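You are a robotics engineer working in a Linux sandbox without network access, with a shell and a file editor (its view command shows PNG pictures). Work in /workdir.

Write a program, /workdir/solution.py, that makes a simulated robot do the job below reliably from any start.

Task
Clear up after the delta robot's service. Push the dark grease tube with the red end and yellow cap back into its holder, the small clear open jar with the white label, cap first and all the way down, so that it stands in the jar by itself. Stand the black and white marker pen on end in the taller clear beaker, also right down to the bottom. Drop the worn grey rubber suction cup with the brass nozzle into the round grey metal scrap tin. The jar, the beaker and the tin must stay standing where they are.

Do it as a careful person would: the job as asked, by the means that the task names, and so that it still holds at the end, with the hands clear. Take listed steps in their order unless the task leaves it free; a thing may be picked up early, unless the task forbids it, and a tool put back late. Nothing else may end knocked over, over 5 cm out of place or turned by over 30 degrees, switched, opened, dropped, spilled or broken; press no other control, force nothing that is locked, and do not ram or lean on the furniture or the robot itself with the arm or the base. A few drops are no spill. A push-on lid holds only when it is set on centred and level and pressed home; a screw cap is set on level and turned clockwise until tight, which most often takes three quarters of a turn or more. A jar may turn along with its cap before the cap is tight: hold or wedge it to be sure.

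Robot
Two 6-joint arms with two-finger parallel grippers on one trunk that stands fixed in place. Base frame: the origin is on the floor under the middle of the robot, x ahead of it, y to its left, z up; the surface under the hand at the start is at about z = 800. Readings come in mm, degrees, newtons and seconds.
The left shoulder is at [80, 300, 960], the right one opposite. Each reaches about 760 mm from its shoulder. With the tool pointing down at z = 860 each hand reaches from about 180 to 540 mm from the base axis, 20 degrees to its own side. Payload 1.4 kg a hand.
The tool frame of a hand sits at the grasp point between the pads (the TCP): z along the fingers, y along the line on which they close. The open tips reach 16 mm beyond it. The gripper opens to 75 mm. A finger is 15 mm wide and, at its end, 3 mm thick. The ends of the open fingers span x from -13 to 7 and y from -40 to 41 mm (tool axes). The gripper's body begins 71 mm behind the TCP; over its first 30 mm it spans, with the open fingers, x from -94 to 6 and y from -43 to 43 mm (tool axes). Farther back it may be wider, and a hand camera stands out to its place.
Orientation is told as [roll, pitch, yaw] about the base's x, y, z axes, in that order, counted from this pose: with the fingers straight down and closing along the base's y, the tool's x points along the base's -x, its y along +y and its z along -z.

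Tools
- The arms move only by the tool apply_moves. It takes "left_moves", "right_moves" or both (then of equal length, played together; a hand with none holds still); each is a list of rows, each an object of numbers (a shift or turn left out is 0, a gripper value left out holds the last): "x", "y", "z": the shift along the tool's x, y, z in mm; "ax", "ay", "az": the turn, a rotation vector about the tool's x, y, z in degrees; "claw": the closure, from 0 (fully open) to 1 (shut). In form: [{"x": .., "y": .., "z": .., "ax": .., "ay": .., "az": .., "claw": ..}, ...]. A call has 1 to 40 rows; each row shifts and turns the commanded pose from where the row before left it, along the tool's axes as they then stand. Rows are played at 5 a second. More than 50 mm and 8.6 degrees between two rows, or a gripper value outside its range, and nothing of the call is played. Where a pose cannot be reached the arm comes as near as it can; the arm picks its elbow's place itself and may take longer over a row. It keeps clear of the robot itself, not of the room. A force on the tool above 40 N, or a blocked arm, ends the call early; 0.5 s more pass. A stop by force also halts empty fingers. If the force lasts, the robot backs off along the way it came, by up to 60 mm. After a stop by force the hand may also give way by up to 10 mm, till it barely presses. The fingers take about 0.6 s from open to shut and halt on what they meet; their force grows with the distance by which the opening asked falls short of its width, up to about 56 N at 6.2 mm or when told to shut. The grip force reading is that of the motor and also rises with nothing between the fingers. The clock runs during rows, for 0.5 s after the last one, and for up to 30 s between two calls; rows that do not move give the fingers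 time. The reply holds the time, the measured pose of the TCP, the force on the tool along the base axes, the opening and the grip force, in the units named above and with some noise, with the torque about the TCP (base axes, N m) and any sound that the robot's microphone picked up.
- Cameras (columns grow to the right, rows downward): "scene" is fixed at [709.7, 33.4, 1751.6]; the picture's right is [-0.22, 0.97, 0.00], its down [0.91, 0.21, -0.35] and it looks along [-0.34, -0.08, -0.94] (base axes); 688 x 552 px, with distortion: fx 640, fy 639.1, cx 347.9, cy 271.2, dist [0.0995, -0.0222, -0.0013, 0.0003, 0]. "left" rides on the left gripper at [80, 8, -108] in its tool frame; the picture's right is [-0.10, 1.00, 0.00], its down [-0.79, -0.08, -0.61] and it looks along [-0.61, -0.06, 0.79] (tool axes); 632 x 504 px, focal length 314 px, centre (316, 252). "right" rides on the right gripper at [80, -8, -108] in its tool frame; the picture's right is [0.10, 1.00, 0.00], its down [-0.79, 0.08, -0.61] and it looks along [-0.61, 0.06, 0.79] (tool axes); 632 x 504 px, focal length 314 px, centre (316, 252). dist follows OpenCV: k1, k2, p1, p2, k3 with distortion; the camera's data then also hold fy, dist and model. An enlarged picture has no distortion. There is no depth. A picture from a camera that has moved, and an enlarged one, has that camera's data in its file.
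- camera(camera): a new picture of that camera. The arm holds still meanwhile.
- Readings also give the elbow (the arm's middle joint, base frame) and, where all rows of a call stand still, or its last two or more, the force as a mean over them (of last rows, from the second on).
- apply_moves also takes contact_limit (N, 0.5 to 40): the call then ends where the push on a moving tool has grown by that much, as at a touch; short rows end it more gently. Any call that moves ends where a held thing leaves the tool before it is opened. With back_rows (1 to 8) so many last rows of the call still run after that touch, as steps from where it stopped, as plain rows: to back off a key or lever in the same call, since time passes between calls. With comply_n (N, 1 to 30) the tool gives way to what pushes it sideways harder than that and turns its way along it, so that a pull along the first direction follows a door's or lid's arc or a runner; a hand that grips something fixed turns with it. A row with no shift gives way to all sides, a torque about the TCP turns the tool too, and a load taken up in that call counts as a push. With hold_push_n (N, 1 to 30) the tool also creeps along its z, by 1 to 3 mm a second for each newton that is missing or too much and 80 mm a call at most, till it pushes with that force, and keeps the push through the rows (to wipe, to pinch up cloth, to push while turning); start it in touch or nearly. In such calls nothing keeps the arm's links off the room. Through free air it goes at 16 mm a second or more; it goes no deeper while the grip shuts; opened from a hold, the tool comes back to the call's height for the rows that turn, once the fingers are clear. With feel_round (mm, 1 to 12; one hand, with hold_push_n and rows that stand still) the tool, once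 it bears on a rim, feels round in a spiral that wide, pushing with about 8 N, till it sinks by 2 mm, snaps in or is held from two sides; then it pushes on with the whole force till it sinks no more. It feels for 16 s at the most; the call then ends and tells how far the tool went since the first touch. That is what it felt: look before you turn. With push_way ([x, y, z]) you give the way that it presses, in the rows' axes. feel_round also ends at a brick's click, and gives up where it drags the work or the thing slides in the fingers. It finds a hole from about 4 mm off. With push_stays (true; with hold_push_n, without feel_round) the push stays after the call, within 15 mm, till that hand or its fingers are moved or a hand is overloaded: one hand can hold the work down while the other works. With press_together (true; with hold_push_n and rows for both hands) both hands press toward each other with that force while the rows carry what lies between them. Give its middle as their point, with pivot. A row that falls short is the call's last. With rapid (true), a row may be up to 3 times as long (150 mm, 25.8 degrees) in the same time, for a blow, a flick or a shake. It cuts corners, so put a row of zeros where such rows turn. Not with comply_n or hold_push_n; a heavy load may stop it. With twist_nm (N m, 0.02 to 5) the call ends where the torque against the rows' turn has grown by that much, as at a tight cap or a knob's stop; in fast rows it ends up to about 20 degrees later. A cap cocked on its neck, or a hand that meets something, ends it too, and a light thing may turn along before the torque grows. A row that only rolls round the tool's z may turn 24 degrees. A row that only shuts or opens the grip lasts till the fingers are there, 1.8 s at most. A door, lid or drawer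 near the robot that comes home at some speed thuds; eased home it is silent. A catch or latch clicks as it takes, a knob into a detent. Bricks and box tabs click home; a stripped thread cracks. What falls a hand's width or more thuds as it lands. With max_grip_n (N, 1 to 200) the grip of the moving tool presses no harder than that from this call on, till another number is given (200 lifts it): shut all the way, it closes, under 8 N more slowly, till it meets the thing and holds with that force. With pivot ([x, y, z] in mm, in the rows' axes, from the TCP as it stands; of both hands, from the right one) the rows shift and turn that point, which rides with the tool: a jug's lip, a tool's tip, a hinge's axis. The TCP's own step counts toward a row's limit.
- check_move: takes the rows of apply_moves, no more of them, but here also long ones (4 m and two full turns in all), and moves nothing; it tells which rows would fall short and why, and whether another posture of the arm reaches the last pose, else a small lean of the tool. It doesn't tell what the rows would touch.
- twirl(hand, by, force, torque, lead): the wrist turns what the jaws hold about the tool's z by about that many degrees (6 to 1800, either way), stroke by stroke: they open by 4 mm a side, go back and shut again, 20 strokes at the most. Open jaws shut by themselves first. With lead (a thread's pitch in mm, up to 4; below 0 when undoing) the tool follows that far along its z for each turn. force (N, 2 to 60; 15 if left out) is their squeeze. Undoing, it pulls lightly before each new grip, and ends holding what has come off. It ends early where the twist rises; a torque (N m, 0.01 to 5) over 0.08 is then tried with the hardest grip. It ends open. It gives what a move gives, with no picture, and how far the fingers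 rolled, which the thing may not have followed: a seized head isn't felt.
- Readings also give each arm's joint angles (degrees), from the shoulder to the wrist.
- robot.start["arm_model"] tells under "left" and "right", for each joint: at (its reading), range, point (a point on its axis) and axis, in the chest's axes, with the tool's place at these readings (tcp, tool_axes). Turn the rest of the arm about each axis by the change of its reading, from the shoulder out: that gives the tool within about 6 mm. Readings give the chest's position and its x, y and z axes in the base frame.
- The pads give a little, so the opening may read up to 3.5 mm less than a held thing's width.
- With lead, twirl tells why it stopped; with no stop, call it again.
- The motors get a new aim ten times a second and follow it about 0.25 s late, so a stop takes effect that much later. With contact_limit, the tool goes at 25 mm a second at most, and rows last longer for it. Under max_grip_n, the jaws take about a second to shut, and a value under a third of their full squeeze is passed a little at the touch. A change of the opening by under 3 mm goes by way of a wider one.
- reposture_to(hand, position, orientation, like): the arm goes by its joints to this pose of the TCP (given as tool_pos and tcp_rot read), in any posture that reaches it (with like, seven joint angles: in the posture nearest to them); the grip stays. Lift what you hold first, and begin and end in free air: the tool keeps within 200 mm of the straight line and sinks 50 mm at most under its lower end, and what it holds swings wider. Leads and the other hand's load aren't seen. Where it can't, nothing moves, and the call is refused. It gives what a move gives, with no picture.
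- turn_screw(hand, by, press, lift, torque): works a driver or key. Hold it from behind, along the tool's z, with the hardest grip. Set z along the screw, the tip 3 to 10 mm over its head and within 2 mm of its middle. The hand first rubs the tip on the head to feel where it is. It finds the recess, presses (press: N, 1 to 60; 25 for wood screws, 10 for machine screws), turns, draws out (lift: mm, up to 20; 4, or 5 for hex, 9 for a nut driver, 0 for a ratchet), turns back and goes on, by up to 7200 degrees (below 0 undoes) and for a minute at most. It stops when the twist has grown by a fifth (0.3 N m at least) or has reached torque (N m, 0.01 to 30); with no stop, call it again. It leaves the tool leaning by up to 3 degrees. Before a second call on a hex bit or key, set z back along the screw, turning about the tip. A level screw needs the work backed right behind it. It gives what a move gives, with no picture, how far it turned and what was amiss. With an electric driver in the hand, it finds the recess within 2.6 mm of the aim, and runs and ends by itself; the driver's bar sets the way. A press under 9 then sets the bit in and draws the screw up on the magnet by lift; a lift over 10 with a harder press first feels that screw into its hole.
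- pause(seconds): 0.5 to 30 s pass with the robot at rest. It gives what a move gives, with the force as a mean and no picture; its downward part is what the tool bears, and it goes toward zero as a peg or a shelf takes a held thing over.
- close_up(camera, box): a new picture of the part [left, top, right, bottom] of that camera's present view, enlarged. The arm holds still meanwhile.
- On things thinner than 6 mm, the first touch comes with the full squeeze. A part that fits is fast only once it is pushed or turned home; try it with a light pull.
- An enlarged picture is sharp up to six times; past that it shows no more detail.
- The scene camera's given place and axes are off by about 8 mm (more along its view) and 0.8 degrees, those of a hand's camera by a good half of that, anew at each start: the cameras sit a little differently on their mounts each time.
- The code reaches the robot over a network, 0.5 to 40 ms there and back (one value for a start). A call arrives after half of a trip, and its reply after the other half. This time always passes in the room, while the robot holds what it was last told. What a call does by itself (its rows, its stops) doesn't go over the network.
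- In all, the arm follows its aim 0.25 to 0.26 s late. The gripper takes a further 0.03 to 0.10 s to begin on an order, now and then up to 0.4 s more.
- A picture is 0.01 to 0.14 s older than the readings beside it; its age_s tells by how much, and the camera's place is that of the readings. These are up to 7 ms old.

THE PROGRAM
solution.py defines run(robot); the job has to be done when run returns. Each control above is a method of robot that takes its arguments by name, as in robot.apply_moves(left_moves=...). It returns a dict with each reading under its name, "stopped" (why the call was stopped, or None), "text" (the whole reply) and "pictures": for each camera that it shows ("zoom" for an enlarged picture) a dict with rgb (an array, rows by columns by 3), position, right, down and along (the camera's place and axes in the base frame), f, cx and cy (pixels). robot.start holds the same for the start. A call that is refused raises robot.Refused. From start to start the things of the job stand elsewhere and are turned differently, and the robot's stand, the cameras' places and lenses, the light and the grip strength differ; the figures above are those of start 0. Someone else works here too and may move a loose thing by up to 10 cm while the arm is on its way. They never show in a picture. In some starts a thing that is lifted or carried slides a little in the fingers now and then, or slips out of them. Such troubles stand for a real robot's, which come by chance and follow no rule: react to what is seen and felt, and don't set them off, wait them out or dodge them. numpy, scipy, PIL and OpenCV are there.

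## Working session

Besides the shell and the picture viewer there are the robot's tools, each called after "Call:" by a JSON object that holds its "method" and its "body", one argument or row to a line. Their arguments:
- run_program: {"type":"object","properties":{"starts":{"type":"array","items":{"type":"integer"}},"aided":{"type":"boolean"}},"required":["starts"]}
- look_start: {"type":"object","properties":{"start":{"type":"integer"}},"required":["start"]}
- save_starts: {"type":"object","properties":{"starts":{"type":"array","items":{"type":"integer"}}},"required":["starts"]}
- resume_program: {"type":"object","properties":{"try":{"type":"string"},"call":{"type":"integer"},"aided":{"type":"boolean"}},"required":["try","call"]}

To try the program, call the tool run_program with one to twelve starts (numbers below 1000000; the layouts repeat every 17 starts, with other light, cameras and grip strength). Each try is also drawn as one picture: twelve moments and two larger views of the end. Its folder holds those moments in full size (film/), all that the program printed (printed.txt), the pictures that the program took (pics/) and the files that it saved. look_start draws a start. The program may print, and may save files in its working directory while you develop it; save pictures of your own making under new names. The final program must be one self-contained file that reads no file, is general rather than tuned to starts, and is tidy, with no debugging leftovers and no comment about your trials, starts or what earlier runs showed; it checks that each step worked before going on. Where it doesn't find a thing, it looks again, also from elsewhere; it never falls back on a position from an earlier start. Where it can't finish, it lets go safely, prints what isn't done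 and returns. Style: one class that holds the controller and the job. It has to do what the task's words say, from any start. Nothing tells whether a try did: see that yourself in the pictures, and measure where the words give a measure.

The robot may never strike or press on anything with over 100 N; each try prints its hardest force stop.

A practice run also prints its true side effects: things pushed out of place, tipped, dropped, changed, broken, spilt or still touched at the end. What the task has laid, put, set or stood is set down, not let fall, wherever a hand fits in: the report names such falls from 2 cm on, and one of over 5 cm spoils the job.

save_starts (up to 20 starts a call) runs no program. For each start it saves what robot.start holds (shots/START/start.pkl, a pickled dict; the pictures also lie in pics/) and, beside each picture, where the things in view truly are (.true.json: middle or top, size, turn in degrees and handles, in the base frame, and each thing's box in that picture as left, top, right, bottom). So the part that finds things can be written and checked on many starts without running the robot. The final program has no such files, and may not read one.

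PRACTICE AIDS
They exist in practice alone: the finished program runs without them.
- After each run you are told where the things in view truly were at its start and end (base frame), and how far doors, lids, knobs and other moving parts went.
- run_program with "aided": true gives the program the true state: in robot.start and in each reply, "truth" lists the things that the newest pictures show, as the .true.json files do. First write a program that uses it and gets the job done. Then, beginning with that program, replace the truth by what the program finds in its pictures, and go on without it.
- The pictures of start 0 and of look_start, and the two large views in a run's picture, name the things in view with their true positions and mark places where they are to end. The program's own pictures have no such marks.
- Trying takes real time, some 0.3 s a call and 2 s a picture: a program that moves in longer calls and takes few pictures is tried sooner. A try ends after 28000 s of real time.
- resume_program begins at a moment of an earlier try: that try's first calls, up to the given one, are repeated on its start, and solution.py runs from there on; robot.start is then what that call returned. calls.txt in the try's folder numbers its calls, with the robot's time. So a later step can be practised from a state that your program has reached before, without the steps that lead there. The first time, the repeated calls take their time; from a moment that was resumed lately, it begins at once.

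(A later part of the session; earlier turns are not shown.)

Call:
{"method": "run_program", "body": {
  "starts": [5109,5110,5111,5112,5113,5114,5115,5116]
}}

```text
start 5109: the program ran to its end; ended at 234 s after 177 calls; force stops 0; side effects: none; picture: runs/043_start5109/film.png
truly, at the start (base frame, mm): grease tube middle [420.0, 200.0, 875.0], turned -90.0 degrees; nut jar middle [480.0, 70.0, 834.0], turned -90.0 degrees; worn suction cup middle [508.0, -186.0, 823.0], turned -127.0 degrees; scrap tin middle [663.0, -55.0, 830.0], turned -60.0 degrees; marker pen middle [370.0, -70.0, 809.0], turned -90.0 degrees; water beaker middle [515.0, -52.0, 850.0], turned -81.0 degrees; down key middle [538.0, -292.0, 867.0], slid to -0.0 (shut 0.0, open 4.0); red reject tray middle [590.0, 350.0, 815.0], turned -93.0 degrees; up key middle [608.0, -292.0, 867.0], slid to -0.0 (shut 0.0, open 4.0); jog-right key middle [574.0, -428.0, 867.0], slid to -0.0 (shut 0.0, open 4.0); home key middle [538.0, -480.0, 867.0], slid to -0.0 (shut 0.0, open 4.0); sample tile middle [590.0, 185.0, 809.0], turned -89.0 degrees; blue tile tray middle [590.0, 185.0, 815.0], turned -88.0 degrees; in key middle [616.0, -385.0, 867.0], slid to -0.0 (shut 0.0, open 4.0); spray bottle middle [550.0, 510.0, 935.0], turned -10.0 degrees; spray bottle trigger middle [514.0, 516.0, 1025.0], turned to -0.0 degrees (shut 0.0, open 20.0)
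truly, at the end (base frame, mm): grease tube middle [485.0, 69.0, 879.0], turned -30.0 degrees; nut jar middle [480.0, 70.0, 834.0], turned -90.0 degrees; worn suction cup middle [667.0, -45.0, 838.0], turned -62.0 degrees; scrap tin middle [663.0, -55.0, 830.0], turned -60.0 degrees; marker pen middle [516.0, -48.0, 871.0], turned 24.0 degrees; water beaker middle [515.0, -52.0, 850.0], turned -81.0 degrees; down key middle [538.0, -292.0, 867.0], slid to -0.0 (shut 0.0, open 4.0); out key middle [530.0, -385.0, 867.0], slid to -0.0 (shut 0.0, open 4.0); spray bottle trigger middle [514.0, 516.0, 1025.0], turned to -0.0 degrees (shut 0.0, open 20.0); jog-left key middle [574.0, -342.0, 867.0], slid to -0.0 (shut 0.0, open 4.0); home key middle [538.0, -480.0, 867.0], slid to -0.0 (shut 0.0, open 4.0); jog-right key middle [574.0, -428.0, 867.0], slid to -0.0 (shut 0.0, open 4.0); up key middle [608.0, -292.0, 867.0], slid to -0.0 (shut 0.0, open 4.0); spray bottle middle [550.0, 510.0, 935.0], turned -10.0 degrees; red reject tray middle [590.0, 350.0, 815.0], turned -93.0 degrees; sample tile middle [590.0, 185.0, 809.0], turned -89.0 degrees
truly, parts that move: down key slides from 0 (shut) to 4 (open) mm: -0 at the start, -0 to -0 on the way, -0 at the end; up key slides from 0 (shut) to 4 (open) mm: -0 at the start, -0 to -0 on the way, -0 at the end; jog-right key slides from 0 (shut) to 4 (open) mm: -0 at the start, -0 to -0 on the way, -0 at the end; home key slides from 0 (shut) to 4 (open) mm: -0 at the start, -0 to -0 on the way, -0 at the end; in key slides from 0 (shut) to 4 (open) mm: -0 at the start, -0 to -0 on the way, -0 at the end; spray bottle trigger turns from 0 (shut) to 20 (open) degrees: -0 at the start, -0 to -0 on the way, -0 at the end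; start key slides from 0 (shut) to 4 (open) mm: -0 at the start, -0 to -0 on the way, -0 at the end; out key slides from 0 (shut) to 4 (open) mm: -0 at the start, -0 to -0 on the way, -0 at the end

start 5110: the program ran to its end; ended at 189 s after 145 calls; force stops 0; side effects: none; picture: runs/043_start5110/film.png
truly, at the start (base frame, mm): grease tube middle [420.0, 200.0, 875.0], turned -90.0 degrees; nut jar middle [480.0, 70.0, 834.0], turned -90.0 degrees; worn suction cup middle [531.0, -172.0, 823.0], turned 27.0 degrees; scrap tin middle [708.0, -92.0, 830.0], turned -41.0 degrees; marker pen middle [370.0, -70.0, 809.0], turned -90.0 degrees; water beaker middle [509.0, -33.0, 850.0], turned -69.0 degrees; down key middle [538.0, -292.0, 867.0], slid to -0.0 (shut 0.0, open 4.0); out key middle [530.0, -385.0, 867.0], slid to -0.0 (shut 0.0, open 4.0); jog-left key middle [574.0, -342.0, 867.0], slid to -0.0 (shut 0.0, open 4.0); up key middle [608.0, -292.0, 867.0], slid to -0.0 (shut 0.0, open 4.0); red reject tray middle [590.0, 350.0, 815.0], turned -93.0 degrees; jog-right key middle [574.0, -428.0, 867.0], slid to -0.0 (shut 0.0, open 4.0); home key middle [538.0, -480.0, 867.0], slid to -0.0 (shut 0.0, open 4.0); in key middle [616.0, -385.0, 867.0], slid to -0.0 (shut 0.0, open 4.0); sample tile middle [590.0, 185.0, 809.0], turned -89.0 degrees; blue tile tray middle [590.0, 185.0, 815.0], turned -88.0 degrees
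truly, at the end (base frame, mm): grease tube middle [482.0, 69.0, 879.0], turned -30.0 degrees; nut jar middle [480.0, 70.0, 834.0], turned -90.0 degrees; worn suction cup middle [714.0, -97.0, 838.0], turned 52.0 degrees; scrap tin middle [708.0, -92.0, 830.0], turned -41.0 degrees; marker pen middle [512.0, -32.0, 871.0], turned 35.0 degrees; water beaker middle [509.0, -33.0, 850.0], turned -69.0 degrees; down key middle [538.0, -292.0, 867.0], slid to -0.0 (shut 0.0, open 4.0); out key middle [530.0, -385.0, 867.0], slid to -0.0 (shut 0.0, open 4.0); jog-left key middle [574.0, -342.0, 867.0], slid to -0.0 (shut 0.0, open 4.0); spray bottle trigger middle [514.0, 516.0, 1025.0], turned to -0.0 degrees (shut 0.0, open 20.0); home key middle [538.0, -480.0, 867.0], slid to -0.0 (shut 0.0, open 4.0); up key middle [608.0, -292.0, 867.0], slid to -0.0 (shut 0.0, open 4.0); jog-right key middle [574.0, -428.0, 867.0], slid to -0.0 (shut 0.0, open 4.0); spray bottle middle [550.0, 510.0, 935.0], turned -10.0 degrees; in key middle [616.0, -385.0, 867.0], slid to -0.0 (shut 0.0, open 4.0); red reject tray middle [590.0, 350.0, 815.0], turned -93.0 degrees
truly, parts that move: down key slides from 0 (shut) to 4 (open) mm: -0 at the start, -0 to -0 on the way, -0 at the end; out key slides from 0 (shut) to 4 (open) mm: -0 at the start, -0 to -0 on the way, -0 at the end; jog-left key slides from 0 (shut) to 4 (open) mm: -0 at the start, -0 to -0 on the way, -0 at the end; up key slides from 0 (shut) to 4 (open) mm: -0 at the start, -0 to -0 on the way, -0 at the end; jog-right key slides from 0 (shut) to 4 (open) mm: -0 at the start, -0 to -0 on the way, -0 at the end; home key slides from 0 (shut) to 4 (open) mm: -0 at the start, -0 to -0 on the way, -0 at the end; in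 key slides from 0 (shut) to 4 (open) mm: -0 at the start, -0 to -0 on the way, -0 at the end; turn key slides from 0 (shut) to 4 (open) mm: -0 at the start, -0 to -0 on the way, -0 at the end

start 5111: the program ran to its end; ended at 268 s after 175 calls; force stops 0; side effects: none; picture: runs/043_start5111/film.png
truly, at the start (base frame, mm): grease tube middle [420.0, 250.0, 875.0], turned -90.0 degrees; nut jar middle [480.0, 120.0, 834.0], turned -90.0 degrees; worn suction cup middle [480.0, -153.0, 823.0], turned 41.0 degrees; scrap tin middle [647.0, 42.0, 830.0], turned -83.0 degrees; marker pen middle [370.0, -20.0, 809.0], turned -90.0 degrees; water beaker middle [598.0, -120.0, 850.0], turned -50.0 degrees; out key middle [530.0, -335.0, 867.0], slid to -0.0 (shut 0.0, open 4.0); down key middle [538.0, -242.0, 867.0], slid to -0.0 (shut 0.0, open 4.0); jog-left key middle [574.0, -292.0, 867.0], slid to -0.0 (shut 0.0, open 4.0); up key middle [608.0, -242.0, 867.0], slid to -0.0 (shut 0.0, open 4.0); in key middle [616.0, -335.0, 867.0], slid to -0.0 (shut 0.0, open 4.0); cycle stop key middle [538.0, -485.0, 867.0], slid to -0.0 (shut 0.0, open 4.0); turn key middle [602.0, -430.0, 867.0], slid to -0.0 (shut 0.0, open 4.0); start key middle [602.0, -485.0, 867.0], slid to -0.0 (shut 0.0, open 4.0); reset key middle [538.0, -540.0, 867.0], slid to -0.0 (shut 0.0, open 4.0); sample tile middle [590.0, 235.0, 809.0], turned -89.0 degrees
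truly, at the end (base frame, mm): grease tube middle [485.0, 123.0, 879.0], turned -136.0 degrees; nut jar middle [480.0, 120.0, 834.0], turned -90.0 degrees; worn suction cup middle [653.0, 57.0, 838.0], turned 34.0 degrees; scrap tin middle [647.0, 42.0, 830.0], turned -83.0 degrees; marker pen middle [608.0, -134.0, 871.0], turned -45.0 degrees; water beaker middle [598.0, -120.0, 850.0], turned -50.0 degrees; out key middle [530.0, -335.0, 867.0], slid to -0.0 (shut 0.0, open 4.0); down key middle [538.0, -242.0, 867.0], slid to -0.0 (shut 0.0, open 4.0); jog-left key middle [574.0, -292.0, 867.0], slid to -0.0 (shut 0.0, open 4.0); home key middle [538.0, -430.0, 867.0], slid to -0.0 (shut 0.0, open 4.0); jog-right key middle [574.0, -378.0, 867.0], slid to -0.0 (shut 0.0, open 4.0); cycle stop key middle [538.0, -485.0, 867.0], slid to -0.0 (shut 0.0, open 4.0); up key middle [608.0, -242.0, 867.0], slid to -0.0 (shut 0.0, open 4.0); spray bottle trigger middle [514.0, 566.0, 1025.0], turned to -0.0 degrees (shut 0.0, open 20.0); in key middle [616.0, -335.0, 867.0], slid to -0.0 (shut 0.0, open 4.0); sample tile middle [590.0, 235.0, 809.0], turned -89.0 degrees
truly, parts that move: out key slides from 0 (shut) to 4 (open) mm: -0 at the start, -0 to -0 on the way, -0 at the end; down key slides from 0 (shut) to 4 (open) mm: -0 at the start, -0 to -0 on the way, -0 at the end; jog-left key slides from 0 (shut) to 4 (open) mm: -0 at the start, -0 to -0 on the way, -0 at the end; up key slides from 0 (shut) to 4 (open) mm: -0 at the start, -0 to -0 on the way, -0 at the end; in key slides from 0 (shut) to 4 (open) mm: -0 at the start, -0 to -0 on the way, -0 at the end; cycle stop key slides from 0 (shut) to 4 (open) mm: -0 at the start, -0 to -0 on the way, -0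 at the end; turn key slides from 0 (shut) to 4 (open) mm: -0 at the start, -0 to -0 on the way, -0 at the end; start key slides from 0 (shut) to 4 (open) mm: -0 at the start, -0 to -0 on the way, -0 at the end

start 5112: the program ran to its end; ended at 204 s after 162 calls; force stops 0; side effects: none; picture: runs/043_start5112/film.png
truly, at the start (base frame, mm): grease tube middle [420.0, 200.0, 875.0], turned -90.0 degrees; nut jar middle [480.0, 70.0, 834.0], turned -90.0 degrees; worn suction cup middle [549.0, -162.0, 823.0], turned -152.0 degrees; scrap tin middle [697.0, -98.0, 830.0], turned 7.0 degrees; marker pen middle [370.0, -70.0, 809.0], turned -90.0 degrees; water beaker middle [527.0, -23.0, 850.0], turned 8.0 degrees; down key middle [538.0, -292.0, 867.0], slid to -0.0 (shut 0.0, open 4.0); out key middle [530.0, -385.0, 867.0], slid to -0.0 (shut 0.0, open 4.0); jog-left key middle [574.0, -342.0, 867.0], slid to -0.0 (shut 0.0, open 4.0); red reject tray middle [590.0, 350.0, 815.0], turned -93.0 degrees; up key middle [608.0, -292.0, 867.0], slid to -0.0 (shut 0.0, open 4.0); jog-right key middle [574.0, -428.0, 867.0], slid to -0.0 (shut 0.0, open 4.0); home key middle [538.0, -480.0, 867.0], slid to -0.0 (shut 0.0, open 4.0); in key middle [616.0, -385.0, 867.0], slid to -0.0 (shut 0.0, open 4.0); sample tile middle [590.0, 185.0, 809.0], turned -89.0 degrees; blue tile tray middle [590.0, 185.0, 815.0], turned -88.0 degrees
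truly, at the end (base frame, mm): grease tube middle [485.0, 68.0, 879.0], turned -30.0 degrees; nut jar middle [480.0, 70.0, 834.0], turned -90.0 degrees; worn suction cup middle [715.0, -98.0, 837.0], turned -156.0 degrees; scrap tin middle [697.0, -98.0, 830.0], turned 7.0 degrees; marker pen middle [533.0, -18.0, 871.0], turned 33.0 degrees; water beaker middle [529.0, -22.0, 850.0], turned 7.0 degrees; down key middle [538.0, -292.0, 867.0], slid to -0.0 (shut 0.0, open 4.0); out key middle [530.0, -385.0, 867.0], slid to -0.0 (shut 0.0, open 4.0); spray bottle trigger middle [514.0, 516.0, 1025.0], turned to -0.0 degrees (shut 0.0, open 20.0); jog-left key middle [574.0, -342.0, 867.0], slid to -0.0 (shut 0.0, open 4.0); home key middle [538.0, -480.0, 867.0], slid to -0.0 (shut 0.0, open 4.0); jog-right key middle [574.0, -428.0, 867.0], slid to -0.0 (shut 0.0, open 4.0); up key middle [608.0, -292.0, 867.0], slid to -0.0 (shut 0.0, open 4.0); spray bottle middle [550.0, 510.0, 935.0], turned -10.0 degrees; red reject tray middle [590.0, 350.0, 815.0], turned -93.0 degrees; sample tile middle [590.0, 185.0, 809.0], turned -89.0 degrees
truly, parts that move: down key slides from 0 (shut) to 4 (open) mm: -0 at the start, -0 to -0 on the way, -0 at the end; out key slides from 0 (shut) to 4 (open) mm: -0 at the start, -0 to -0 on the way, -0 at the end; jog-left key slides from 0 (shut) to 4 (open) mm: -0 at the start, -0 to -0 on the way, -0 at the end; up key slides from 0 (shut) to 4 (open) mm: -0 at the start, -0 to -0 on the way, -0 at the end; jog-right key slides from 0 (shut) to 4 (open) mm: -0 at the start, -0 to -0 on the way, -0 at the end; home key slides from 0 (shut) to 4 (open) mm: -0 at the start, -0 to -0 on the way, -0 at the end; in key slides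 from 0 (shut) to 4 (open) mm: -0 at the start, -0 to -0 on the way, -0 at the end; turn key slides from 0 (shut) to 4 (open) mm: -0 at the start, -0 to -0 on the way, -0 at the end

start 5113: the program ran to its end; ended at 224 s after 166 calls; force stops 0; side effects: none; picture: runs/043_start5113/film.png
truly, at the start (base frame, mm): grease tube middle [470.0, 200.0, 875.0], turned -90.0 degrees; nut jar middle [530.0, 70.0, 834.0], turned -90.0 degrees; worn suction cup middle [584.0, -180.0, 823.0], turned 51.0 degrees; scrap tin middle [711.0, -36.0, 830.0], turned -46.0 degrees; marker pen middle [420.0, -70.0, 809.0], turned -90.0 degrees; water beaker middle [576.0, -35.0, 850.0], turned -43.0 degrees; down key middle [588.0, -292.0, 867.0], slid to -0.0 (shut 0.0, open 4.0); red reject tray middle [640.0, 350.0, 815.0], turned -93.0 degrees; home key middle [588.0, -480.0, 867.0], slid to -0.0 (shut 0.0, open 4.0); up key middle [658.0, -292.0, 867.0], slid to -0.0 (shut 0.0, open 4.0); sample tile middle [640.0, 185.0, 809.0], turned -89.0 degrees; in key middle [666.0, -385.0, 867.0], slid to -0.0 (shut 0.0, open 4.0); blue tile tray middle [640.0, 185.0, 815.0], turned -88.0 degrees; spray bottle middle [600.0, 510.0, 935.0], turned -10.0 degrees; cycle stop key middle [588.0, -535.0, 867.0], slid to -0.0 (shut 0.0, open 4.0); spray bottle trigger middle [564.0, 516.0, 1025.0], turned to -0.0 degrees (shut 0.0, open 20.0)
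truly, at the end (base frame, mm): grease tube middle [534.0, 67.0, 879.0], turned -30.0 degrees; nut jar middle [530.0, 70.0, 834.0], turned -90.0 degrees; worn suction cup middle [720.0, -27.0, 838.0], turned 112.0 degrees; scrap tin middle [711.0, -36.0, 830.0], turned -46.0 degrees; marker pen middle [579.0, -33.0, 871.0], turned 24.0 degrees; water beaker middle [576.0, -35.0, 850.0], turned -43.0 degrees; down key middle [588.0, -292.0, 867.0], slid to -0.0 (shut 0.0, open 4.0); out key middle [580.0, -385.0, 867.0], slid to -0.0 (shut 0.0, open 4.0); spray bottle trigger middle [564.0, 516.0, 1025.0], turned to -0.0 degrees (shut 0.0, open 20.0); jog-left key middle [624.0, -342.0, 867.0], slid to -0.0 (shut 0.0, open 4.0); home key middle [588.0, -480.0, 867.0], slid to -0.0 (shut 0.0, open 4.0); jog-right key middle [624.0, -428.0, 867.0], slid to -0.0 (shut 0.0, open 4.0); up key middle [658.0, -292.0, 867.0], slid to -0.0 (shut 0.0, open 4.0); spray bottle middle [600.0, 510.0, 935.0], turned -10.0 degrees; cycle stop key middle [588.0, -535.0, 867.0], slid to -0.0 (shut 0.0, open 4.0); red reject tray middle [640.0, 350.0, 815.0], turned -93.0 degrees
truly, parts that move: down key slides from 0 (shut) to 4 (open) mm: -0 at the start, -0 to -0 on the way, -0 at the end; home key slides from 0 (shut) to 4 (open) mm: -0 at the start, -0 to -0 on the way, -0 at the end; up key slides from 0 (shut) to 4 (open) mm: -0 at the start, -0 to -0 on the way, -0 at the end; in key slides from 0 (shut) to 4 (open) mm: -0 at the start, -0 to -0 on the way, -0 at the end; cycle stop key slides from 0 (shut) to 4 (open) mm: -0 at the start, -0 to -0 on the way, -0 at the end; spray bottle trigger turns from 0 (shut) to 20 (open) degrees: -0 at the start, -0 to -0 on the way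, -0 at the end; turn key slides from 0 (shut) to 4 (open) mm: -0 at the start, -0 to -0 on the way, -0 at the end; start key slides from 0 (shut) to 4 (open) mm: -0 at the start, -0 to -0 on the way, -0 at the end

start 5114: the program ran to its end; ended at 186 s after 146 calls; force stops 0; side effects: none; picture: runs/043_start5114/film.png
truly, at the start (base frame, mm): grease tube middle [420.0, 200.0, 875.0], turned -90.0 degrees; nut jar middle [480.0, 70.0, 834.0], turned -90.0 degrees; worn suction cup middle [539.0, -204.0, 823.0], turned 130.0 degrees; scrap tin middle [616.0, -93.0, 830.0], turned 4.0 degrees; marker pen middle [370.0, -70.0, 809.0], turned -90.0 degrees; water beaker middle [479.0, -96.0, 850.0], turned 101.0 degrees; down key middle [538.0, -292.0, 867.0], slid to -0.0 (shut 0.0, open 4.0); jog-left key middle [574.0, -342.0, 867.0], slid to -0.0 (shut 0.0, open 4.0); up key middle [608.0, -292.0, 867.0], slid to -0.0 (shut 0.0, open 4.0); red reject tray middle [590.0, 350.0, 815.0], turned -93.0 degrees; home key middle [538.0, -480.0, 867.0], slid to -0.0 (shut 0.0, open 4.0); sample tile middle [590.0, 185.0, 809.0], turned -89.0 degrees; blue tile tray middle [590.0, 185.0, 815.0], turned -88.0 degrees; spray bottle middle [550.0, 510.0, 935.0], turned -10.0 degrees; turn key middle [602.0, -480.0, 867.0], slid to -0.0 (shut 0.0, open 4.0); cycle stop key middle [538.0, -535.0, 867.0], slid to -0.0 (shut 0.0, open 4.0)
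truly, at the end (base frame, mm): grease tube middle [485.0, 67.0, 879.0], turned -29.0 degrees; nut jar middle [480.0, 70.0, 834.0], turned -90.0 degrees; worn suction cup middle [627.0, -91.0, 838.0], turned 55.0 degrees; scrap tin middle [616.0, -93.0, 830.0], turned 4.0 degrees; marker pen middle [481.0, -97.0, 871.0], turned 34.0 degrees; water beaker middle [479.0, -96.0, 850.0], turned 101.0 degrees; down key middle [538.0, -292.0, 867.0], slid to -0.0 (shut 0.0, open 4.0); out key middle [530.0, -385.0, 867.0], slid to -0.0 (shut 0.0, open 4.0); jog-left key middle [574.0, -342.0, 867.0], slid to -0.0 (shut 0.0, open 4.0); spray bottle trigger middle [514.0, 516.0, 1025.0], turned to -0.0 degrees (shut 0.0, open 20.0); home key middle [538.0, -480.0, 867.0], slid to -0.0 (shut 0.0, open 4.0); up key middle [608.0, -292.0, 867.0], slid to -0.0 (shut 0.0, open 4.0); jog-right key middle [574.0, -428.0, 867.0], slid to -0.0 (shut 0.0, open 4.0); spray bottle middle [550.0, 510.0, 935.0], turned -10.0 degrees; in key middle [616.0, -385.0, 867.0], slid to -0.0 (shut 0.0, open 4.0); red reject tray middle [590.0, 350.0, 815.0], turned -93.0 degrees
truly, parts that move: down key slides from 0 (shut) to 4 (open) mm: -0 at the start, -0 to -0 on the way, -0 at the end; jog-left key slides from 0 (shut) to 4 (open) mm: -0 at the start, -0 to -0 on the way, -0 at the end; up key slides from 0 (shut) to 4 (open) mm: -0 at the start, -0 to -0 on the way, -0 at the end; home key slides from 0 (shut) to 4 (open) mm: -0 at the start, -0 to -0 on the way, -0 at the end; turn key slides from 0 (shut) to 4 (open) mm: -0 at the start, -0 to -0 on the way, -0 at the end; cycle stop key slides from 0 (shut) to 4 (open) mm: -0 at the start, -0 to -0 on the way, -0 at the end; start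 key slides from 0 (shut) to 4 (open) mm: -0 at the start, -0 to -0 on the way, -0 at the end; reset key slides from 0 (shut) to 4 (open) mm: -0 at the start, -0 to -0 on the way, -0 at the end

start 5115: the program ran to its end; ended at 185 s after 142 calls; force stops 0; side effects: none; picture: runs/043_start5115/film.png
truly, at the start (base frame, mm): grease tube middle [420.0, 250.0, 875.0], turned -90.0 degrees; nut jar middle [480.0, 120.0, 834.0], turned -90.0 degrees; worn suction cup middle [546.0, -134.0, 823.0], turned -4.0 degrees; scrap tin middle [699.0, -31.0, 830.0], turned 68.0 degrees; marker pen middle [370.0, -20.0, 809.0], turned -90.0 degrees; water beaker middle [480.0, 4.0, 850.0], turned 67.0 degrees; out key middle [530.0, -335.0, 867.0], slid to -0.0 (shut 0.0, open 4.0); down key middle [538.0, -242.0, 867.0], slid to -0.0 (shut 0.0, open 4.0); jog-left key middle [574.0, -292.0, 867.0], slid to -0.0 (shut 0.0, open 4.0); home key middle [538.0, -430.0, 867.0], slid to -0.0 (shut 0.0, open 4.0); jog-right key middle [574.0, -378.0, 867.0], slid to -0.0 (shut 0.0, open 4.0); up key middle [608.0, -242.0, 867.0], slid to -0.0 (shut 0.0, open 4.0); in key middle [616.0, -335.0, 867.0], slid to -0.0 (shut 0.0, open 4.0); cycle stop key middle [538.0, -485.0, 867.0], slid to -0.0 (shut 0.0, open 4.0); turn key middle [602.0, -430.0, 867.0], slid to -0.0 (shut 0.0, open 4.0); start key middle [602.0, -485.0, 867.0], slid to -0.0 (shut 0.0, open 4.0)
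truly, at the end (base frame, mm): grease tube middle [483.0, 123.0, 879.0], turned -130.0 degrees; nut jar middle [480.0, 120.0, 834.0], turned -90.0 degrees; worn suction cup middle [709.0, -26.0, 838.0], turned 20.0 degrees; scrap tin middle [699.0, -31.0, 830.0], turned 68.0 degrees; marker pen middle [481.0, 5.0, 871.0], turned 38.0 degrees; water beaker middle [480.0, 4.0, 850.0], turned 67.0 degrees; out key middle [530.0, -335.0, 867.0], slid to -0.0 (shut 0.0, open 4.0); down key middle [538.0, -242.0, 867.0], slid to -0.0 (shut 0.0, open 4.0); jog-left key middle [574.0, -292.0, 867.0], slid to -0.0 (shut 0.0, open 4.0); home key middle [538.0, -430.0, 867.0], slid to -0.0 (shut 0.0, open 4.0); jog-right key middle [574.0, -378.0, 867.0], slid to -0.0 (shut 0.0, open 4.0); cycle stop key middle [538.0, -485.0, 867.0], slid to -0.0 (shut 0.0, open 4.0); up key middle [608.0, -242.0, 867.0], slid to -0.0 (shut 0.0, open 4.0); spray bottle trigger middle [514.0, 566.0, 1025.0], turned to -0.0 degrees (shut 0.0, open 20.0); in key middle [616.0, -335.0, 867.0], slid to -0.0 (shut 0.0, open 4.0); sample tile middle [590.0, 235.0, 809.0], turned -89.0 degrees
truly, parts that move: out key slides from 0 (shut) to 4 (open) mm: -0 at the start, -0 to -0 on the way, -0 at the end; down key slides from 0 (shut) to 4 (open) mm: -0 at the start, -0 to -0 on the way, -0 at the end; jog-left key slides from 0 (shut) to 4 (open) mm: -0 at the start, -0 to -0 on the way, -0 at the end; home key slides from 0 (shut) to 4 (open) mm: -0 at the start, -0 to -0 on the way, -0 at the end; jog-right key slides from 0 (shut) to 4 (open) mm: -0 at the start, -0 to -0 on the way, -0 at the end; up key slides from 0 (shut) to 4 (open) mm: -0 at the start, -0 to -0 on the way, -0 at the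 end; in key slides from 0 (shut) to 4 (open) mm: -0 at the start, -0 to -0 on the way, -0 at the end; cycle stop key slides from 0 (shut) to 4 (open) mm: -0 at the start, -0 to -0 on the way, -0 at the end

start 5116: the program ran to its end; ended at 199 s after 151 calls; force stops 0; side effects: none; picture: runs/043_start5116/film.png
truly, at the start (base frame, mm): grease tube middle [420.0, 200.0, 875.0], turned -90.0 degrees; nut jar middle [480.0, 70.0, 834.0], turned -90.0 degrees; worn suction cup middle [515.0, -201.0, 823.0], turned 109.0 degrees; scrap tin middle [713.0, -83.0, 830.0], turned 61.0 degrees; marker pen middle [370.0, -70.0, 809.0], turned -90.0 degrees; water beaker middle [519.0, -67.0, 850.0], turned 26.0 degrees; down key middle [538.0, -292.0, 867.0], slid to -0.0 (shut 0.0, open 4.0); out key middle [530.0, -385.0, 867.0], slid to -0.0 (shut 0.0, open 4.0); jog-left key middle [574.0, -342.0, 867.0], slid to -0.0 (shut 0.0, open 4.0); up key middle [608.0, -292.0, 867.0], slid to -0.0 (shut 0.0, open 4.0); red reject tray middle [590.0, 350.0, 815.0], turned -93.0 degrees; jog-right key middle [574.0, -428.0, 867.0], slid to -0.0 (shut 0.0, open 4.0); home key middle [538.0, -480.0, 867.0], slid to -0.0 (shut 0.0, open 4.0); in key middle [616.0, -385.0, 867.0], slid to -0.0 (shut 0.0, open 4.0); sample tile middle [590.0, 185.0, 809.0], turned -89.0 degrees; blue tile tray middle [590.0, 185.0, 815.0], turned -88.0 degrees
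truly, at the end (base frame, mm): grease tube middle [483.0, 68.0, 879.0], turned -30.0 degrees; nut jar middle [480.0, 70.0, 834.0], turned -90.0 degrees; worn suction cup middle [721.0, -66.0, 838.0], turned 176.0 degrees; scrap tin middle [713.0, -82.0, 830.0], turned 61.0 degrees; marker pen middle [522.0, -68.0, 871.0], turned 34.0 degrees; water beaker middle [519.0, -67.0, 850.0], turned 26.0 degrees; down key middle [538.0, -292.0, 867.0], slid to -0.0 (shut 0.0, open 4.0); out key middle [530.0, -385.0, 867.0], slid to -0.0 (shut 0.0, open 4.0); jog-left key middle [574.0, -342.0, 867.0], slid to -0.0 (shut 0.0, open 4.0); spray bottle trigger middle [514.0, 516.0, 1025.0], turned to -0.0 degrees (shut 0.0, open 20.0); home key middle [538.0, -480.0, 867.0], slid to -0.0 (shut 0.0, open 4.0); jog-right key middle [574.0, -428.0, 867.0], slid to -0.0 (shut 0.0, open 4.0); up key middle [608.0, -292.0, 867.0], slid to -0.0 (shut 0.0, open 4.0); spray bottle middle [550.0, 510.0, 935.0], turned -10.0 degrees; in key middle [616.0, -385.0, 867.0], slid to -0.0 (shut 0.0, open 4.0); red reject tray middle [590.0, 350.0, 815.0], turned -93.0 degrees
truly, parts that move: down key slides from 0 (shut) to 4 (open) mm: -0 at the start, -0 to -0 on the way, -0 at the end; out key slides from 0 (shut) to 4 (open) mm: -0 at the start, -0 to -0 on the way, -0 at the end; jog-left key slides from 0 (shut) to 4 (open) mm: -0 at the start, -0 to -0 on the way, -0 at the end; up key slides from 0 (shut) to 4 (open) mm: -0 at the start, -0 to -0 on the way, -0 at the end; jog-right key slides from 0 (shut) to 4 (open) mm: -0 at the start, -0 to -0 on the way, -0 at the end; home key slides from 0 (shut) to 4 (open) mm: -0 at the start, -0 to -0 on the way, -0 at the end; in key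 slides from 0 (shut) to 4 (open) mm: -0 at the start, -0 to -0 on the way, -0 at the end; turn key slides from 0 (shut) to 4 (open) mm: -0 at the start, -0 to -0 on the way, -0 at the end
```

```bash
cd /workdir; for d in runs/042_start51* runs/043_start51*; do echo "== $d: $(wc -l < $d/calls.txt) calls; printed: $(cat $d/printed.txt | tr '\n' '|' | cut -c1-300)"; done; head -30 runs/042_start5104/calls.txt | cut -c1-220; ls runs/042_start5104
```

```text
== runs/042_start5100: 153 calls; printed: 
== runs/042_start5101: 156 calls; printed: 
== runs/042_start5102: 168 calls; printed: 
== runs/042_start5103: 145 calls; printed: 
== runs/042_start5104: 190 calls; printed: 
== runs/042_start5105: 177 calls; printed: 
== runs/042_start5106: 151 calls; printed: 
== runs/042_start5107: 173 calls; printed: 
== runs/042_start5108: 158 calls; printed: 
== runs/043_start5109: 177 calls; printed: 
== runs/043_start5110: 145 calls; printed: 
== runs/043_start5111: 175 calls; printed: 
== runs/043_start5112: 162 calls; printed: 
== runs/043_start5113: 166 calls; printed: 
== runs/043_start5114: 146 calls; printed: 
== runs/043_start5115: 142 calls; printed: 
== runs/043_start5116: 151 calls; printed: 
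1 1.9 s apply_moves
2 5.2 s apply_moves
3 6.9 s apply_moves
4 10.2 s apply_moves
5 10.2 s camera
6 10.6 s close_up
7 11.2 s close_up
8 11.7 s close_up
9 13.5 s close_up
10 15.3 s close_up
11 15.9 s close_up
12 16.0 s camera
13 16.7 s camera
14 17.2 s camera
15 20.9 s apply_moves
16 20.9 s camera
17 21.3 s camera
18 23.3 s apply_moves
19 24.2 s apply_moves
20 25.1 s apply_moves
21 26.0 s apply_moves
22 26.0 s camera
23 27.9 s apply_moves
24 28.8 s apply_moves
25 29.7 s apply_moves
26 30.6 s apply_moves
27 30.6 s camera
28 33.5 s apply_moves
29 35.4 s apply_moves
30 36.9 s apply_moves
calls.txt
film
film.png
pics
printed.txt
solution.py
```

View /workdir/runs/042_start5104/film.png

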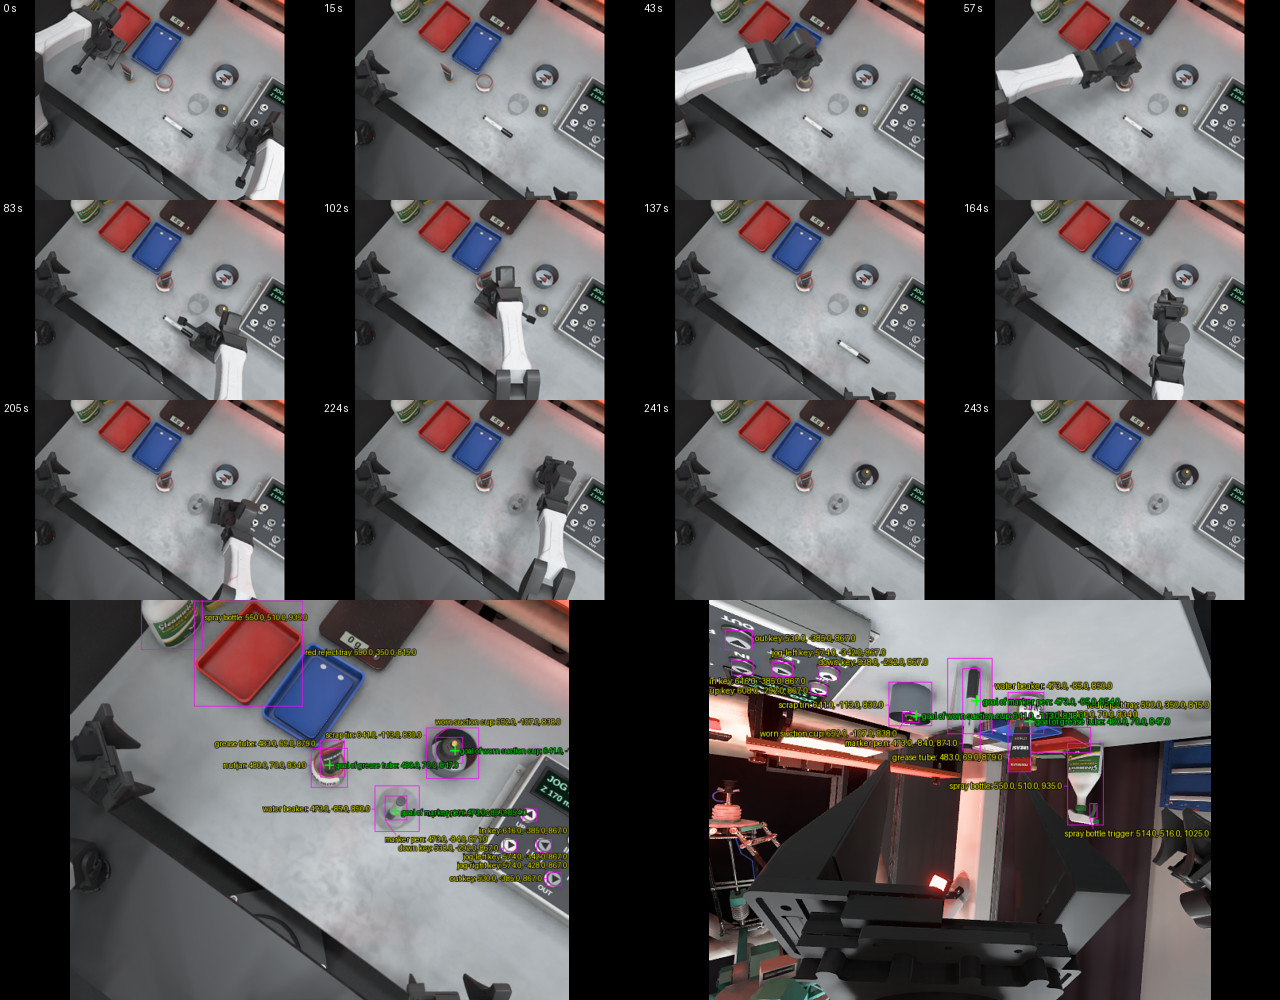

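View /workdir/runs/043_start5111/film.png

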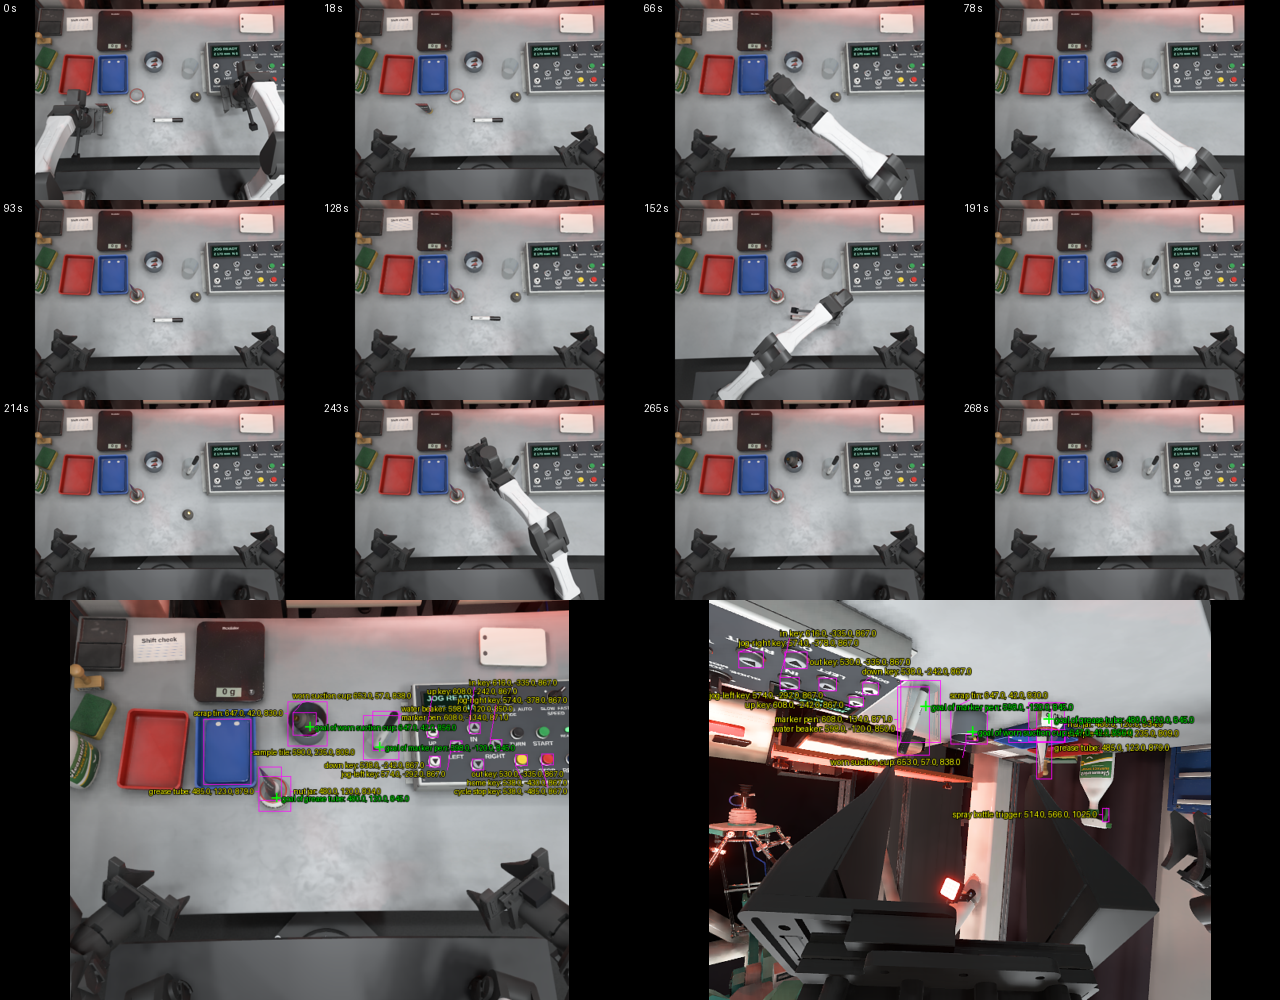

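```bash
cd /workdir; for r in 042_start5104 043_start5111; do echo == $r; awk '{printf "%s:%s:%s  ", $1,$2,substr($4,1,3)} END{print ""}' runs/$r/calls.txt; ls runs/$r/pics | grep png | tr '\n' ' '; echo; done; cat mont.py; cat crop.py | head -40
```

```text
== 042_start5104
1:1.9:app  2:5.2:app  3:6.9:app  4:10.2:app  5:10.2:cam  6:10.6:clo  7:11.2:clo  8:11.7:clo  9:13.5:clo  10:15.3:clo  11:15.9:clo  12:16.0:cam  13:16.7:cam  14:17.2:cam  15:20.9:app  16:20.9:cam  17:21.3:cam  18:23.3:app  19:24.2:app  20:25.1:app  21:26.0:app  22:26.0:cam  23:27.9:app  24:28.8:app  25:29.7:app  26:30.6:app  27:30.6:cam  28:33.5:app  29:35.4:app  30:36.9:app  31:36.9:cam  32:37.0:cam  33:37.0:cam  34:43.2:app  35:43.2:cam  36:43.2:cam  37:43.3:cam  38:46.8:app  39:48.3:app  40:49.2:app  41:50.1:app  42:51.0:app  43:51.0:cam  44:51.1:cam  45:51.1:cam  46:56.0:app  47:57.0:app  48:57.9:app  49:58.8:app  50:58.8:cam  51:58.8:cam  52:58.9:cam  53:63.8:app  54:64.7:app  55:65.6:app  56:66.5:app  57:67.8:app  58:69.3:app  59:71.6:app  60:75.0:app  61:75.0:cam  62:75.4:clo  63:75.8:cam  64:82.6:app  65:82.6:cam  66:83.1:cam  67:85.2:app  68:86.1:app  69:87.0:app  70:87.0:cam  71:89.7:app  72:95.9:app  73:95.9:cam  74:100.6:app  75:100.6:cam  76:102.1:app  77:102.1:cam  78:104.2:app  79:105.1:app  80:105.1:cam  81:107.2:app  82:107.2:cam  83:109.8:app  84:111.7:app  85:113.2:app  86:113.2:cam  87:113.3:cam  88:113.3:cam  89:122.4:app  90:124.3:app  91:125.2:app  92:126.1:app  93:127.2:app  94:129.2:app  95:131.5:app  96:133.8:app  97:137.2:app  98:137.2:cam  99:142.0:app  100:142.0:cam  101:142.4:cam  102:144.4:app  103:145.3:app  104:146.2:app  105:147.2:app  106:147.2:cam  107:149.0:app  108:149.9:app  109:149.9:cam  110:152.4:app  111:154.3:app  112:155.8:app  113:155.8:cam  114:155.9:cam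  115:155.9:cam  116:163.8:app  117:163.8:cam  118:163.8:cam  119:163.8:cam  120:166.4:app  121:168.0:app  122:168.9:app  123:169.8:app  124:170.7:app  125:170.7:cam  126:170.7:cam  127:170.8:cam  128:174.1:app  129:175.0:app  130:175.9:app  131:176.8:app  132:176.8:cam  133:176.9:cam  134:176.9:cam  135:181.0:app  136:181.9:app  137:182.8:app  138:183.7:app  139:185.0:app  140:186.6:app  141:188.9:app  142:191.9:app  143:191.9:cam  144:192.4:clo  145:194.2:cam  146:202.0:app  147:202.0:cam  148:202.4:cam  149:204.6:app  150:205.5:app  151:206.4:app  152:207.3:app  153:207.4:cam  154:209.5:app  155:210.4:app  156:210.4:cam  157:212.3:app  158:214.2:app  159:216.2:app  160:216.2:cam  161:216.3:cam  162:216.3:cam  163:219.8:app  164:219.8:cam  165:219.8:cam  166:219.8:cam  167:222.6:app  168:223.9:app  169:223.9:cam  170:223.9:cam  171:224.0:cam  172:226.7:app  173:226.7:cam  174:226.7:cam  175:226.7:cam  176:228.6:app  177:229.5:app  178:230.4:app  179:231.3:app  180:233.2:app  181:235.6:app  182:239.8:app  183:239.8:cam  184:240.1:clo  185:240.3:cam  186:240.6:clo  187:241.1:cam  188:241.3:clo  189:242.8:cam  190:243.1:clo  
000_left.png 000_right.png 000_scene.png 007_scene.png 008_zoom.png 009_zoom.png 010_zoom.png 011_zoom.png 012_zoom.png 014_zoom.png 015_left.png 016_right.png 017_scene.png 019_left.png 020_left.png 026_left.png 032_left.png 037_left.png 038_right.png 039_scene.png 042_left.png 043_right.png 044_scene.png 051_left.png 052_right.png 053_scene.png 059_left.png 060_right.png 061_scene.png 072_scene.png 073_zoom.png 074_scene.png 077_right.png 078_right.png 082_right.png 087_scene.png 089_right.png 092_right.png 095_right.png 097_right.png 102_right.png 103_left.png 104_scene.png 117_scene.png 119_right.png 120_right.png 126_right.png 129_right.png 134_right.png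 135_left.png 136_scene.png 138_right.png 139_left.png 140_scene.png 146_right.png 147_left.png 148_scene.png 153_right.png 154_left.png 155_scene.png 165_scene.png 166_zoom.png 167_scene.png 169_right.png 170_right.png 176_right.png 179_right.png 184_right.png 185_left.png 186_scene.png 188_right.png 189_left.png 190_scene.png 193_right.png 194_left.png 195_scene.png 197_right.png 198_left.png 199_scene.png 208_scene.png 209_zoom.png 210_scene.png 211_zoom.png 212_scene.png 213_zoom.png 214_scene.png 215_zoom.png 
== 043_start5111
1:1.4:app  2:4.7:app  3:6.5:app  4:9.9:app  5:9.9:cam  6:10.3:clo  7:11.0:clo  8:11.7:clo  9:13.7:clo  10:15.8:clo  11:16.6:clo  12:16.7:cam  13:17.3:cam  14:17.9:cam  15:23.9:app  16:23.9:cam  17:25.5:app  18:25.6:cam  19:27.5:app  20:28.5:app  21:28.5:cam  22:30.3:app  23:31.2:app  24:32.2:app  25:33.1:app  26:33.2:cam  27:34.8:app  28:35.8:app  29:36.7:app  30:37.7:app  31:40.3:app  32:42.3:app  33:44.3:app  34:44.4:cam  35:44.5:cam  36:44.5:cam  37:65.5:app  38:65.6:cam  39:65.6:cam  40:65.7:cam  41:68.8:app  42:70.2:app  43:71.1:app  44:72.1:app  45:73.0:app  46:73.0:cam  47:73.1:cam  48:73.2:cam  49:76.9:app  50:77.8:app  51:77.8:cam  52:77.9:cam  53:78.0:cam  54:81.9:app  55:83.3:app  56:84.8:app  57:87.2:app  58:91.6:app  59:91.6:cam  60:92.2:clo  61:92.8:cam  62:97.8:app  63:97.8:cam  64:98.4:cam  65:100.7:app  66:101.7:app  67:102.6:app  68:103.6:app  69:103.6:cam  70:105.6:app  71:106.5:app  72:107.5:app  73:108.4:app  74:108.5:cam  75:111.3:app  76:113.3:app  77:114.9:app  78:114.9:cam  79:115.0:cam  80:115.1:cam  81:119.5:app  82:121.6:app  83:124.0:app  84:128.3:app  85:128.3:cam  86:131.6:clo  87:137.0:app  88:137.0:cam  89:137.8:cam  90:140.0:app  91:140.9:app  92:141.9:app  93:142.8:app  94:142.9:cam  95:144.9:app  96:145.8:app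  97:145.9:cam  98:148.3:app  99:150.2:app  100:151.8:app  101:151.8:cam  102:151.9:cam  103:152.0:cam  104:161.0:app  105:161.0:cam  106:161.1:cam  107:161.2:cam  108:165.4:app  109:166.9:app  110:167.0:cam  111:167.0:cam  112:167.1:cam  113:171.7:app  114:171.8:cam  115:171.9:cam  116:171.9:cam  117:177.5:app  118:178.4:app  119:179.4:app  120:180.8:app  121:182.3:app  122:184.7:app  123:190.7:app  124:190.8:cam  125:191.3:clo  126:193.4:cam  127:204.9:app  128:204.9:cam  129:205.5:cam  130:205.9:cam  131:208.7:app  132:213.6:app  133:213.6:cam  134:214.8:clo  135:225.1:app  136:225.2:cam  137:225.9:cam  138:228.1:app  139:229.1:app  140:229.1:cam  141:231.2:app  142:231.2:cam  143:234.4:app  144:236.3:app  145:237.9:app  146:237.9:cam  147:238.0:cam  148:238.1:cam  149:243.1:app  150:243.1:cam  151:243.2:cam  152:243.2:cam  153:245.8:app  154:247.4:app  155:247.4:cam  156:247.5:cam  157:247.6:cam  158:250.5:app  159:250.5:cam  160:250.6:cam  161:250.7:cam  162:253.4:app  163:254.3:app  164:255.3:app  165:256.8:app  166:259.2:app  167:264.0:app  168:264.1:cam  169:264.4:clo  170:264.5:cam  171:265.0:clo  172:265.4:cam  173:265.7:clo  174:267.1:cam  175:267.6:clo  
000_left.png 000_right.png 000_scene.png 006_scene.png 007_zoom.png 008_zoom.png 009_zoom.png 010_zoom.png 011_zoom.png 013_zoom.png 014_left.png 015_right.png 016_scene.png 019_right.png 021_right.png 024_right.png 030_right.png 040_right.png 041_left.png 042_scene.png 045_right.png 046_left.png 047_scene.png 054_right.png 055_left.png 056_scene.png 059_right.png 060_left.png 061_scene.png 069_scene.png 070_zoom.png 071_scene.png 074_right.png 075_right.png 081_right.png 086_right.png 091_right.png 092_left.png 093_scene.png 100_scene.png 101_zoom.png 104_left.png 105_left.png 110_left.png 114_left.png 118_left.png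 119_right.png 120_scene.png 123_left.png 124_right.png 125_scene.png 128_left.png 129_right.png 130_scene.png 132_left.png 133_right.png 134_scene.png 143_scene.png 144_zoom.png 145_scene.png 148_right.png 149_scene.png 150_right.png 153_scene.png 154_zoom.png 157_right.png 158_right.png 161_right.png 163_right.png 168_right.png 169_left.png 170_scene.png 172_right.png 173_left.png 174_scene.png 177_right.png 178_left.png 179_scene.png 181_right.png 182_left.png 183_scene.png 191_scene.png 192_zoom.png 193_scene.png 194_zoom.png 195_scene.png 196_zoom.png 197_scene.png 198_zoom.png 
import sys
from PIL import Image, ImageDraw
def mont(out,files,cols=3,scale=1.0):
    ims=[Image.open(f).convert('RGB') if isinstance(f,str) else Image.fromarray(f) for f in files]
    w=int(max(i.width for i in ims)*scale);h=int(max(i.height for i in ims)*scale)
    W=Image.new('RGB',(w*cols,h*((len(ims)+cols-1)//cols)))
    for k,i in enumerate(ims):
        i=i.resize((int(i.width*scale),int(i.height*scale)),Image.LANCZOS)
        if isinstance(files[k],str): ImageDraw.Draw(i).text((3,3),files[k].split('/')[-1],fill=(255,255,0))
        W.paste(i,((k%cols)*w,(k//cols)*h))
    W.save(out)
if __name__=='__main__': mont(sys.argv[1],sys.argv[4:],int(sys.argv[2]),float(sys.argv[3]))
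import sys,json,numpy as np,glob
from PIL import Image,ImageDraw
from mont import mont
def crop(f,p,half=95,size=260):
    d=json.load(open(f[:-4]+'.json')); d=d.get('camera',d) if isinstance(d.get('camera'),dict) else d
    v=np.array(p)-d['position']; x,y,z=(v@np.array(d[k]) for k in('right','down','along'))
    u,w=d['f']*x/z+d['cx'],d['f']*y/z+d['cy']; h=half*d['f']/z
    i=Image.open(f).convert('RGB').crop([int(a) for a in(u-h,w-h,u+h,w+h)]).resize((size,size),Image.LANCZOS)
    ImageDraw.Draw(i).text((3,3),f.split('/')[-1],fill=(255,255,0)); return np.array(i)
if __name__=='__main__':
    run,p,cols=sys.argv[1],eval(sys.argv[2]),int(sys.argv[3])
    mont('tmp/crop.png',[crop(glob.glob(f'runs/{run}/pics/{int(n):03d}_*.png')[0],p) for n in sys.argv[4:]],cols)
```

```bash
cd /workdir; grep -n "    def " solution.py | sed -n 1,200p
```

```text
522:    def posed(change):
843:    def __init__(self, robot):
864:    def read(self, reply):
878:    def tool(self, hand, state=None, reading=None):
886:    def reading_for(self, hand, pose):
893:    def camera(self, camera, state=None):
899:    def pose(self, name, state=None):
905:    def in_camera(self, camera, name, state):
909:    def holding(self, name):
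913:    def load(self, hand):
920:    def free_hands(self):
923:    def believe(self, name, pose, deviations, hand=None):
930:    def loosen(self, name, deviations):
934:    def linearise(self, view, name, pose, state):
942:    def absorb(self, view, name, found, gate=30):
961:    def picture(self, camera, name=None):
974:    def masked(self, view, camera):
989:    def screens(self, view, name):
994:    def fit(self, view, name, leeway=None, change=np.eye(4)):
1002:    def learn(self, view, skip=()):
1009:    def check(self, view, name):
1023:    def candidates(self, view, name, poses, deviations, scaled=True):
1034:    def confirm(self, camera, name, pose, deviations, least):
1046:    def is_plausible(self, view, name, pose):
1056:    def find(self, view, name):
1074:    def look(self, camera, *names):
1080:    def search(self, name):
1099:    def survey(self, *needed):
1118:    def presume_inside(self, name):
1122:    def is_inside(self, name):
1138:    def joint_room(self, hand, angles):
1142:    def room(self, hand, tools, gap, load=None):
1156:    def clearance(self, hand, balls):
1175:    def play(self, hand, aims, gap=None, rest=1, **options):
1192:    def follow(self, hand, path, pace, gap=None, exact=True):
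1211:    def go(self, hand, goal, pace=12, **options):
1215:    def retreat(self, hand, *poses):
1220:    def travel(self, hand, goal, gap=None):
1244:    def park(self, hand):
1250:    def step_aside(self, hand):
1257:    def set_gap(self, hand, gap, force=200):
1262:    def settings(self, hand, name, held):
1275:    def strain(self, hand, tools):
1284:    def grasps(self, hand, name, cramped):
1307:    def all_grasps(self, name, cramped=False):
1312:    def choose_grasp(self, name):
1325:    def grasp_now(self, name, grasp):
1331:    def approach(self, name, grasp):
1349:    def pick(self, name, grasp):
1364:    def check_load(self, hand, name):
1377:    def support(self, name, views, swing=0):
1383:    def has_shifted(self, name, views):
1389:    def trace_slide(self, name, views):
1403:    def check_holder(self, name, views):
1414:    def place(self, hand, name):
1425:        def target(height):
1443:    def ways_down(self, hand, name, swing):
1464:    def put_down(self, hand, name):
1484:    def release(self, hand, name):
1491:    def recover(self):
1506:    def is_done(self, name):
1519:    def bring(self, name):
1532:    def give_up(self, name):
1542:    def stow(self, name):
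1558:    def prepare(self):
1574:    def run(self):
```

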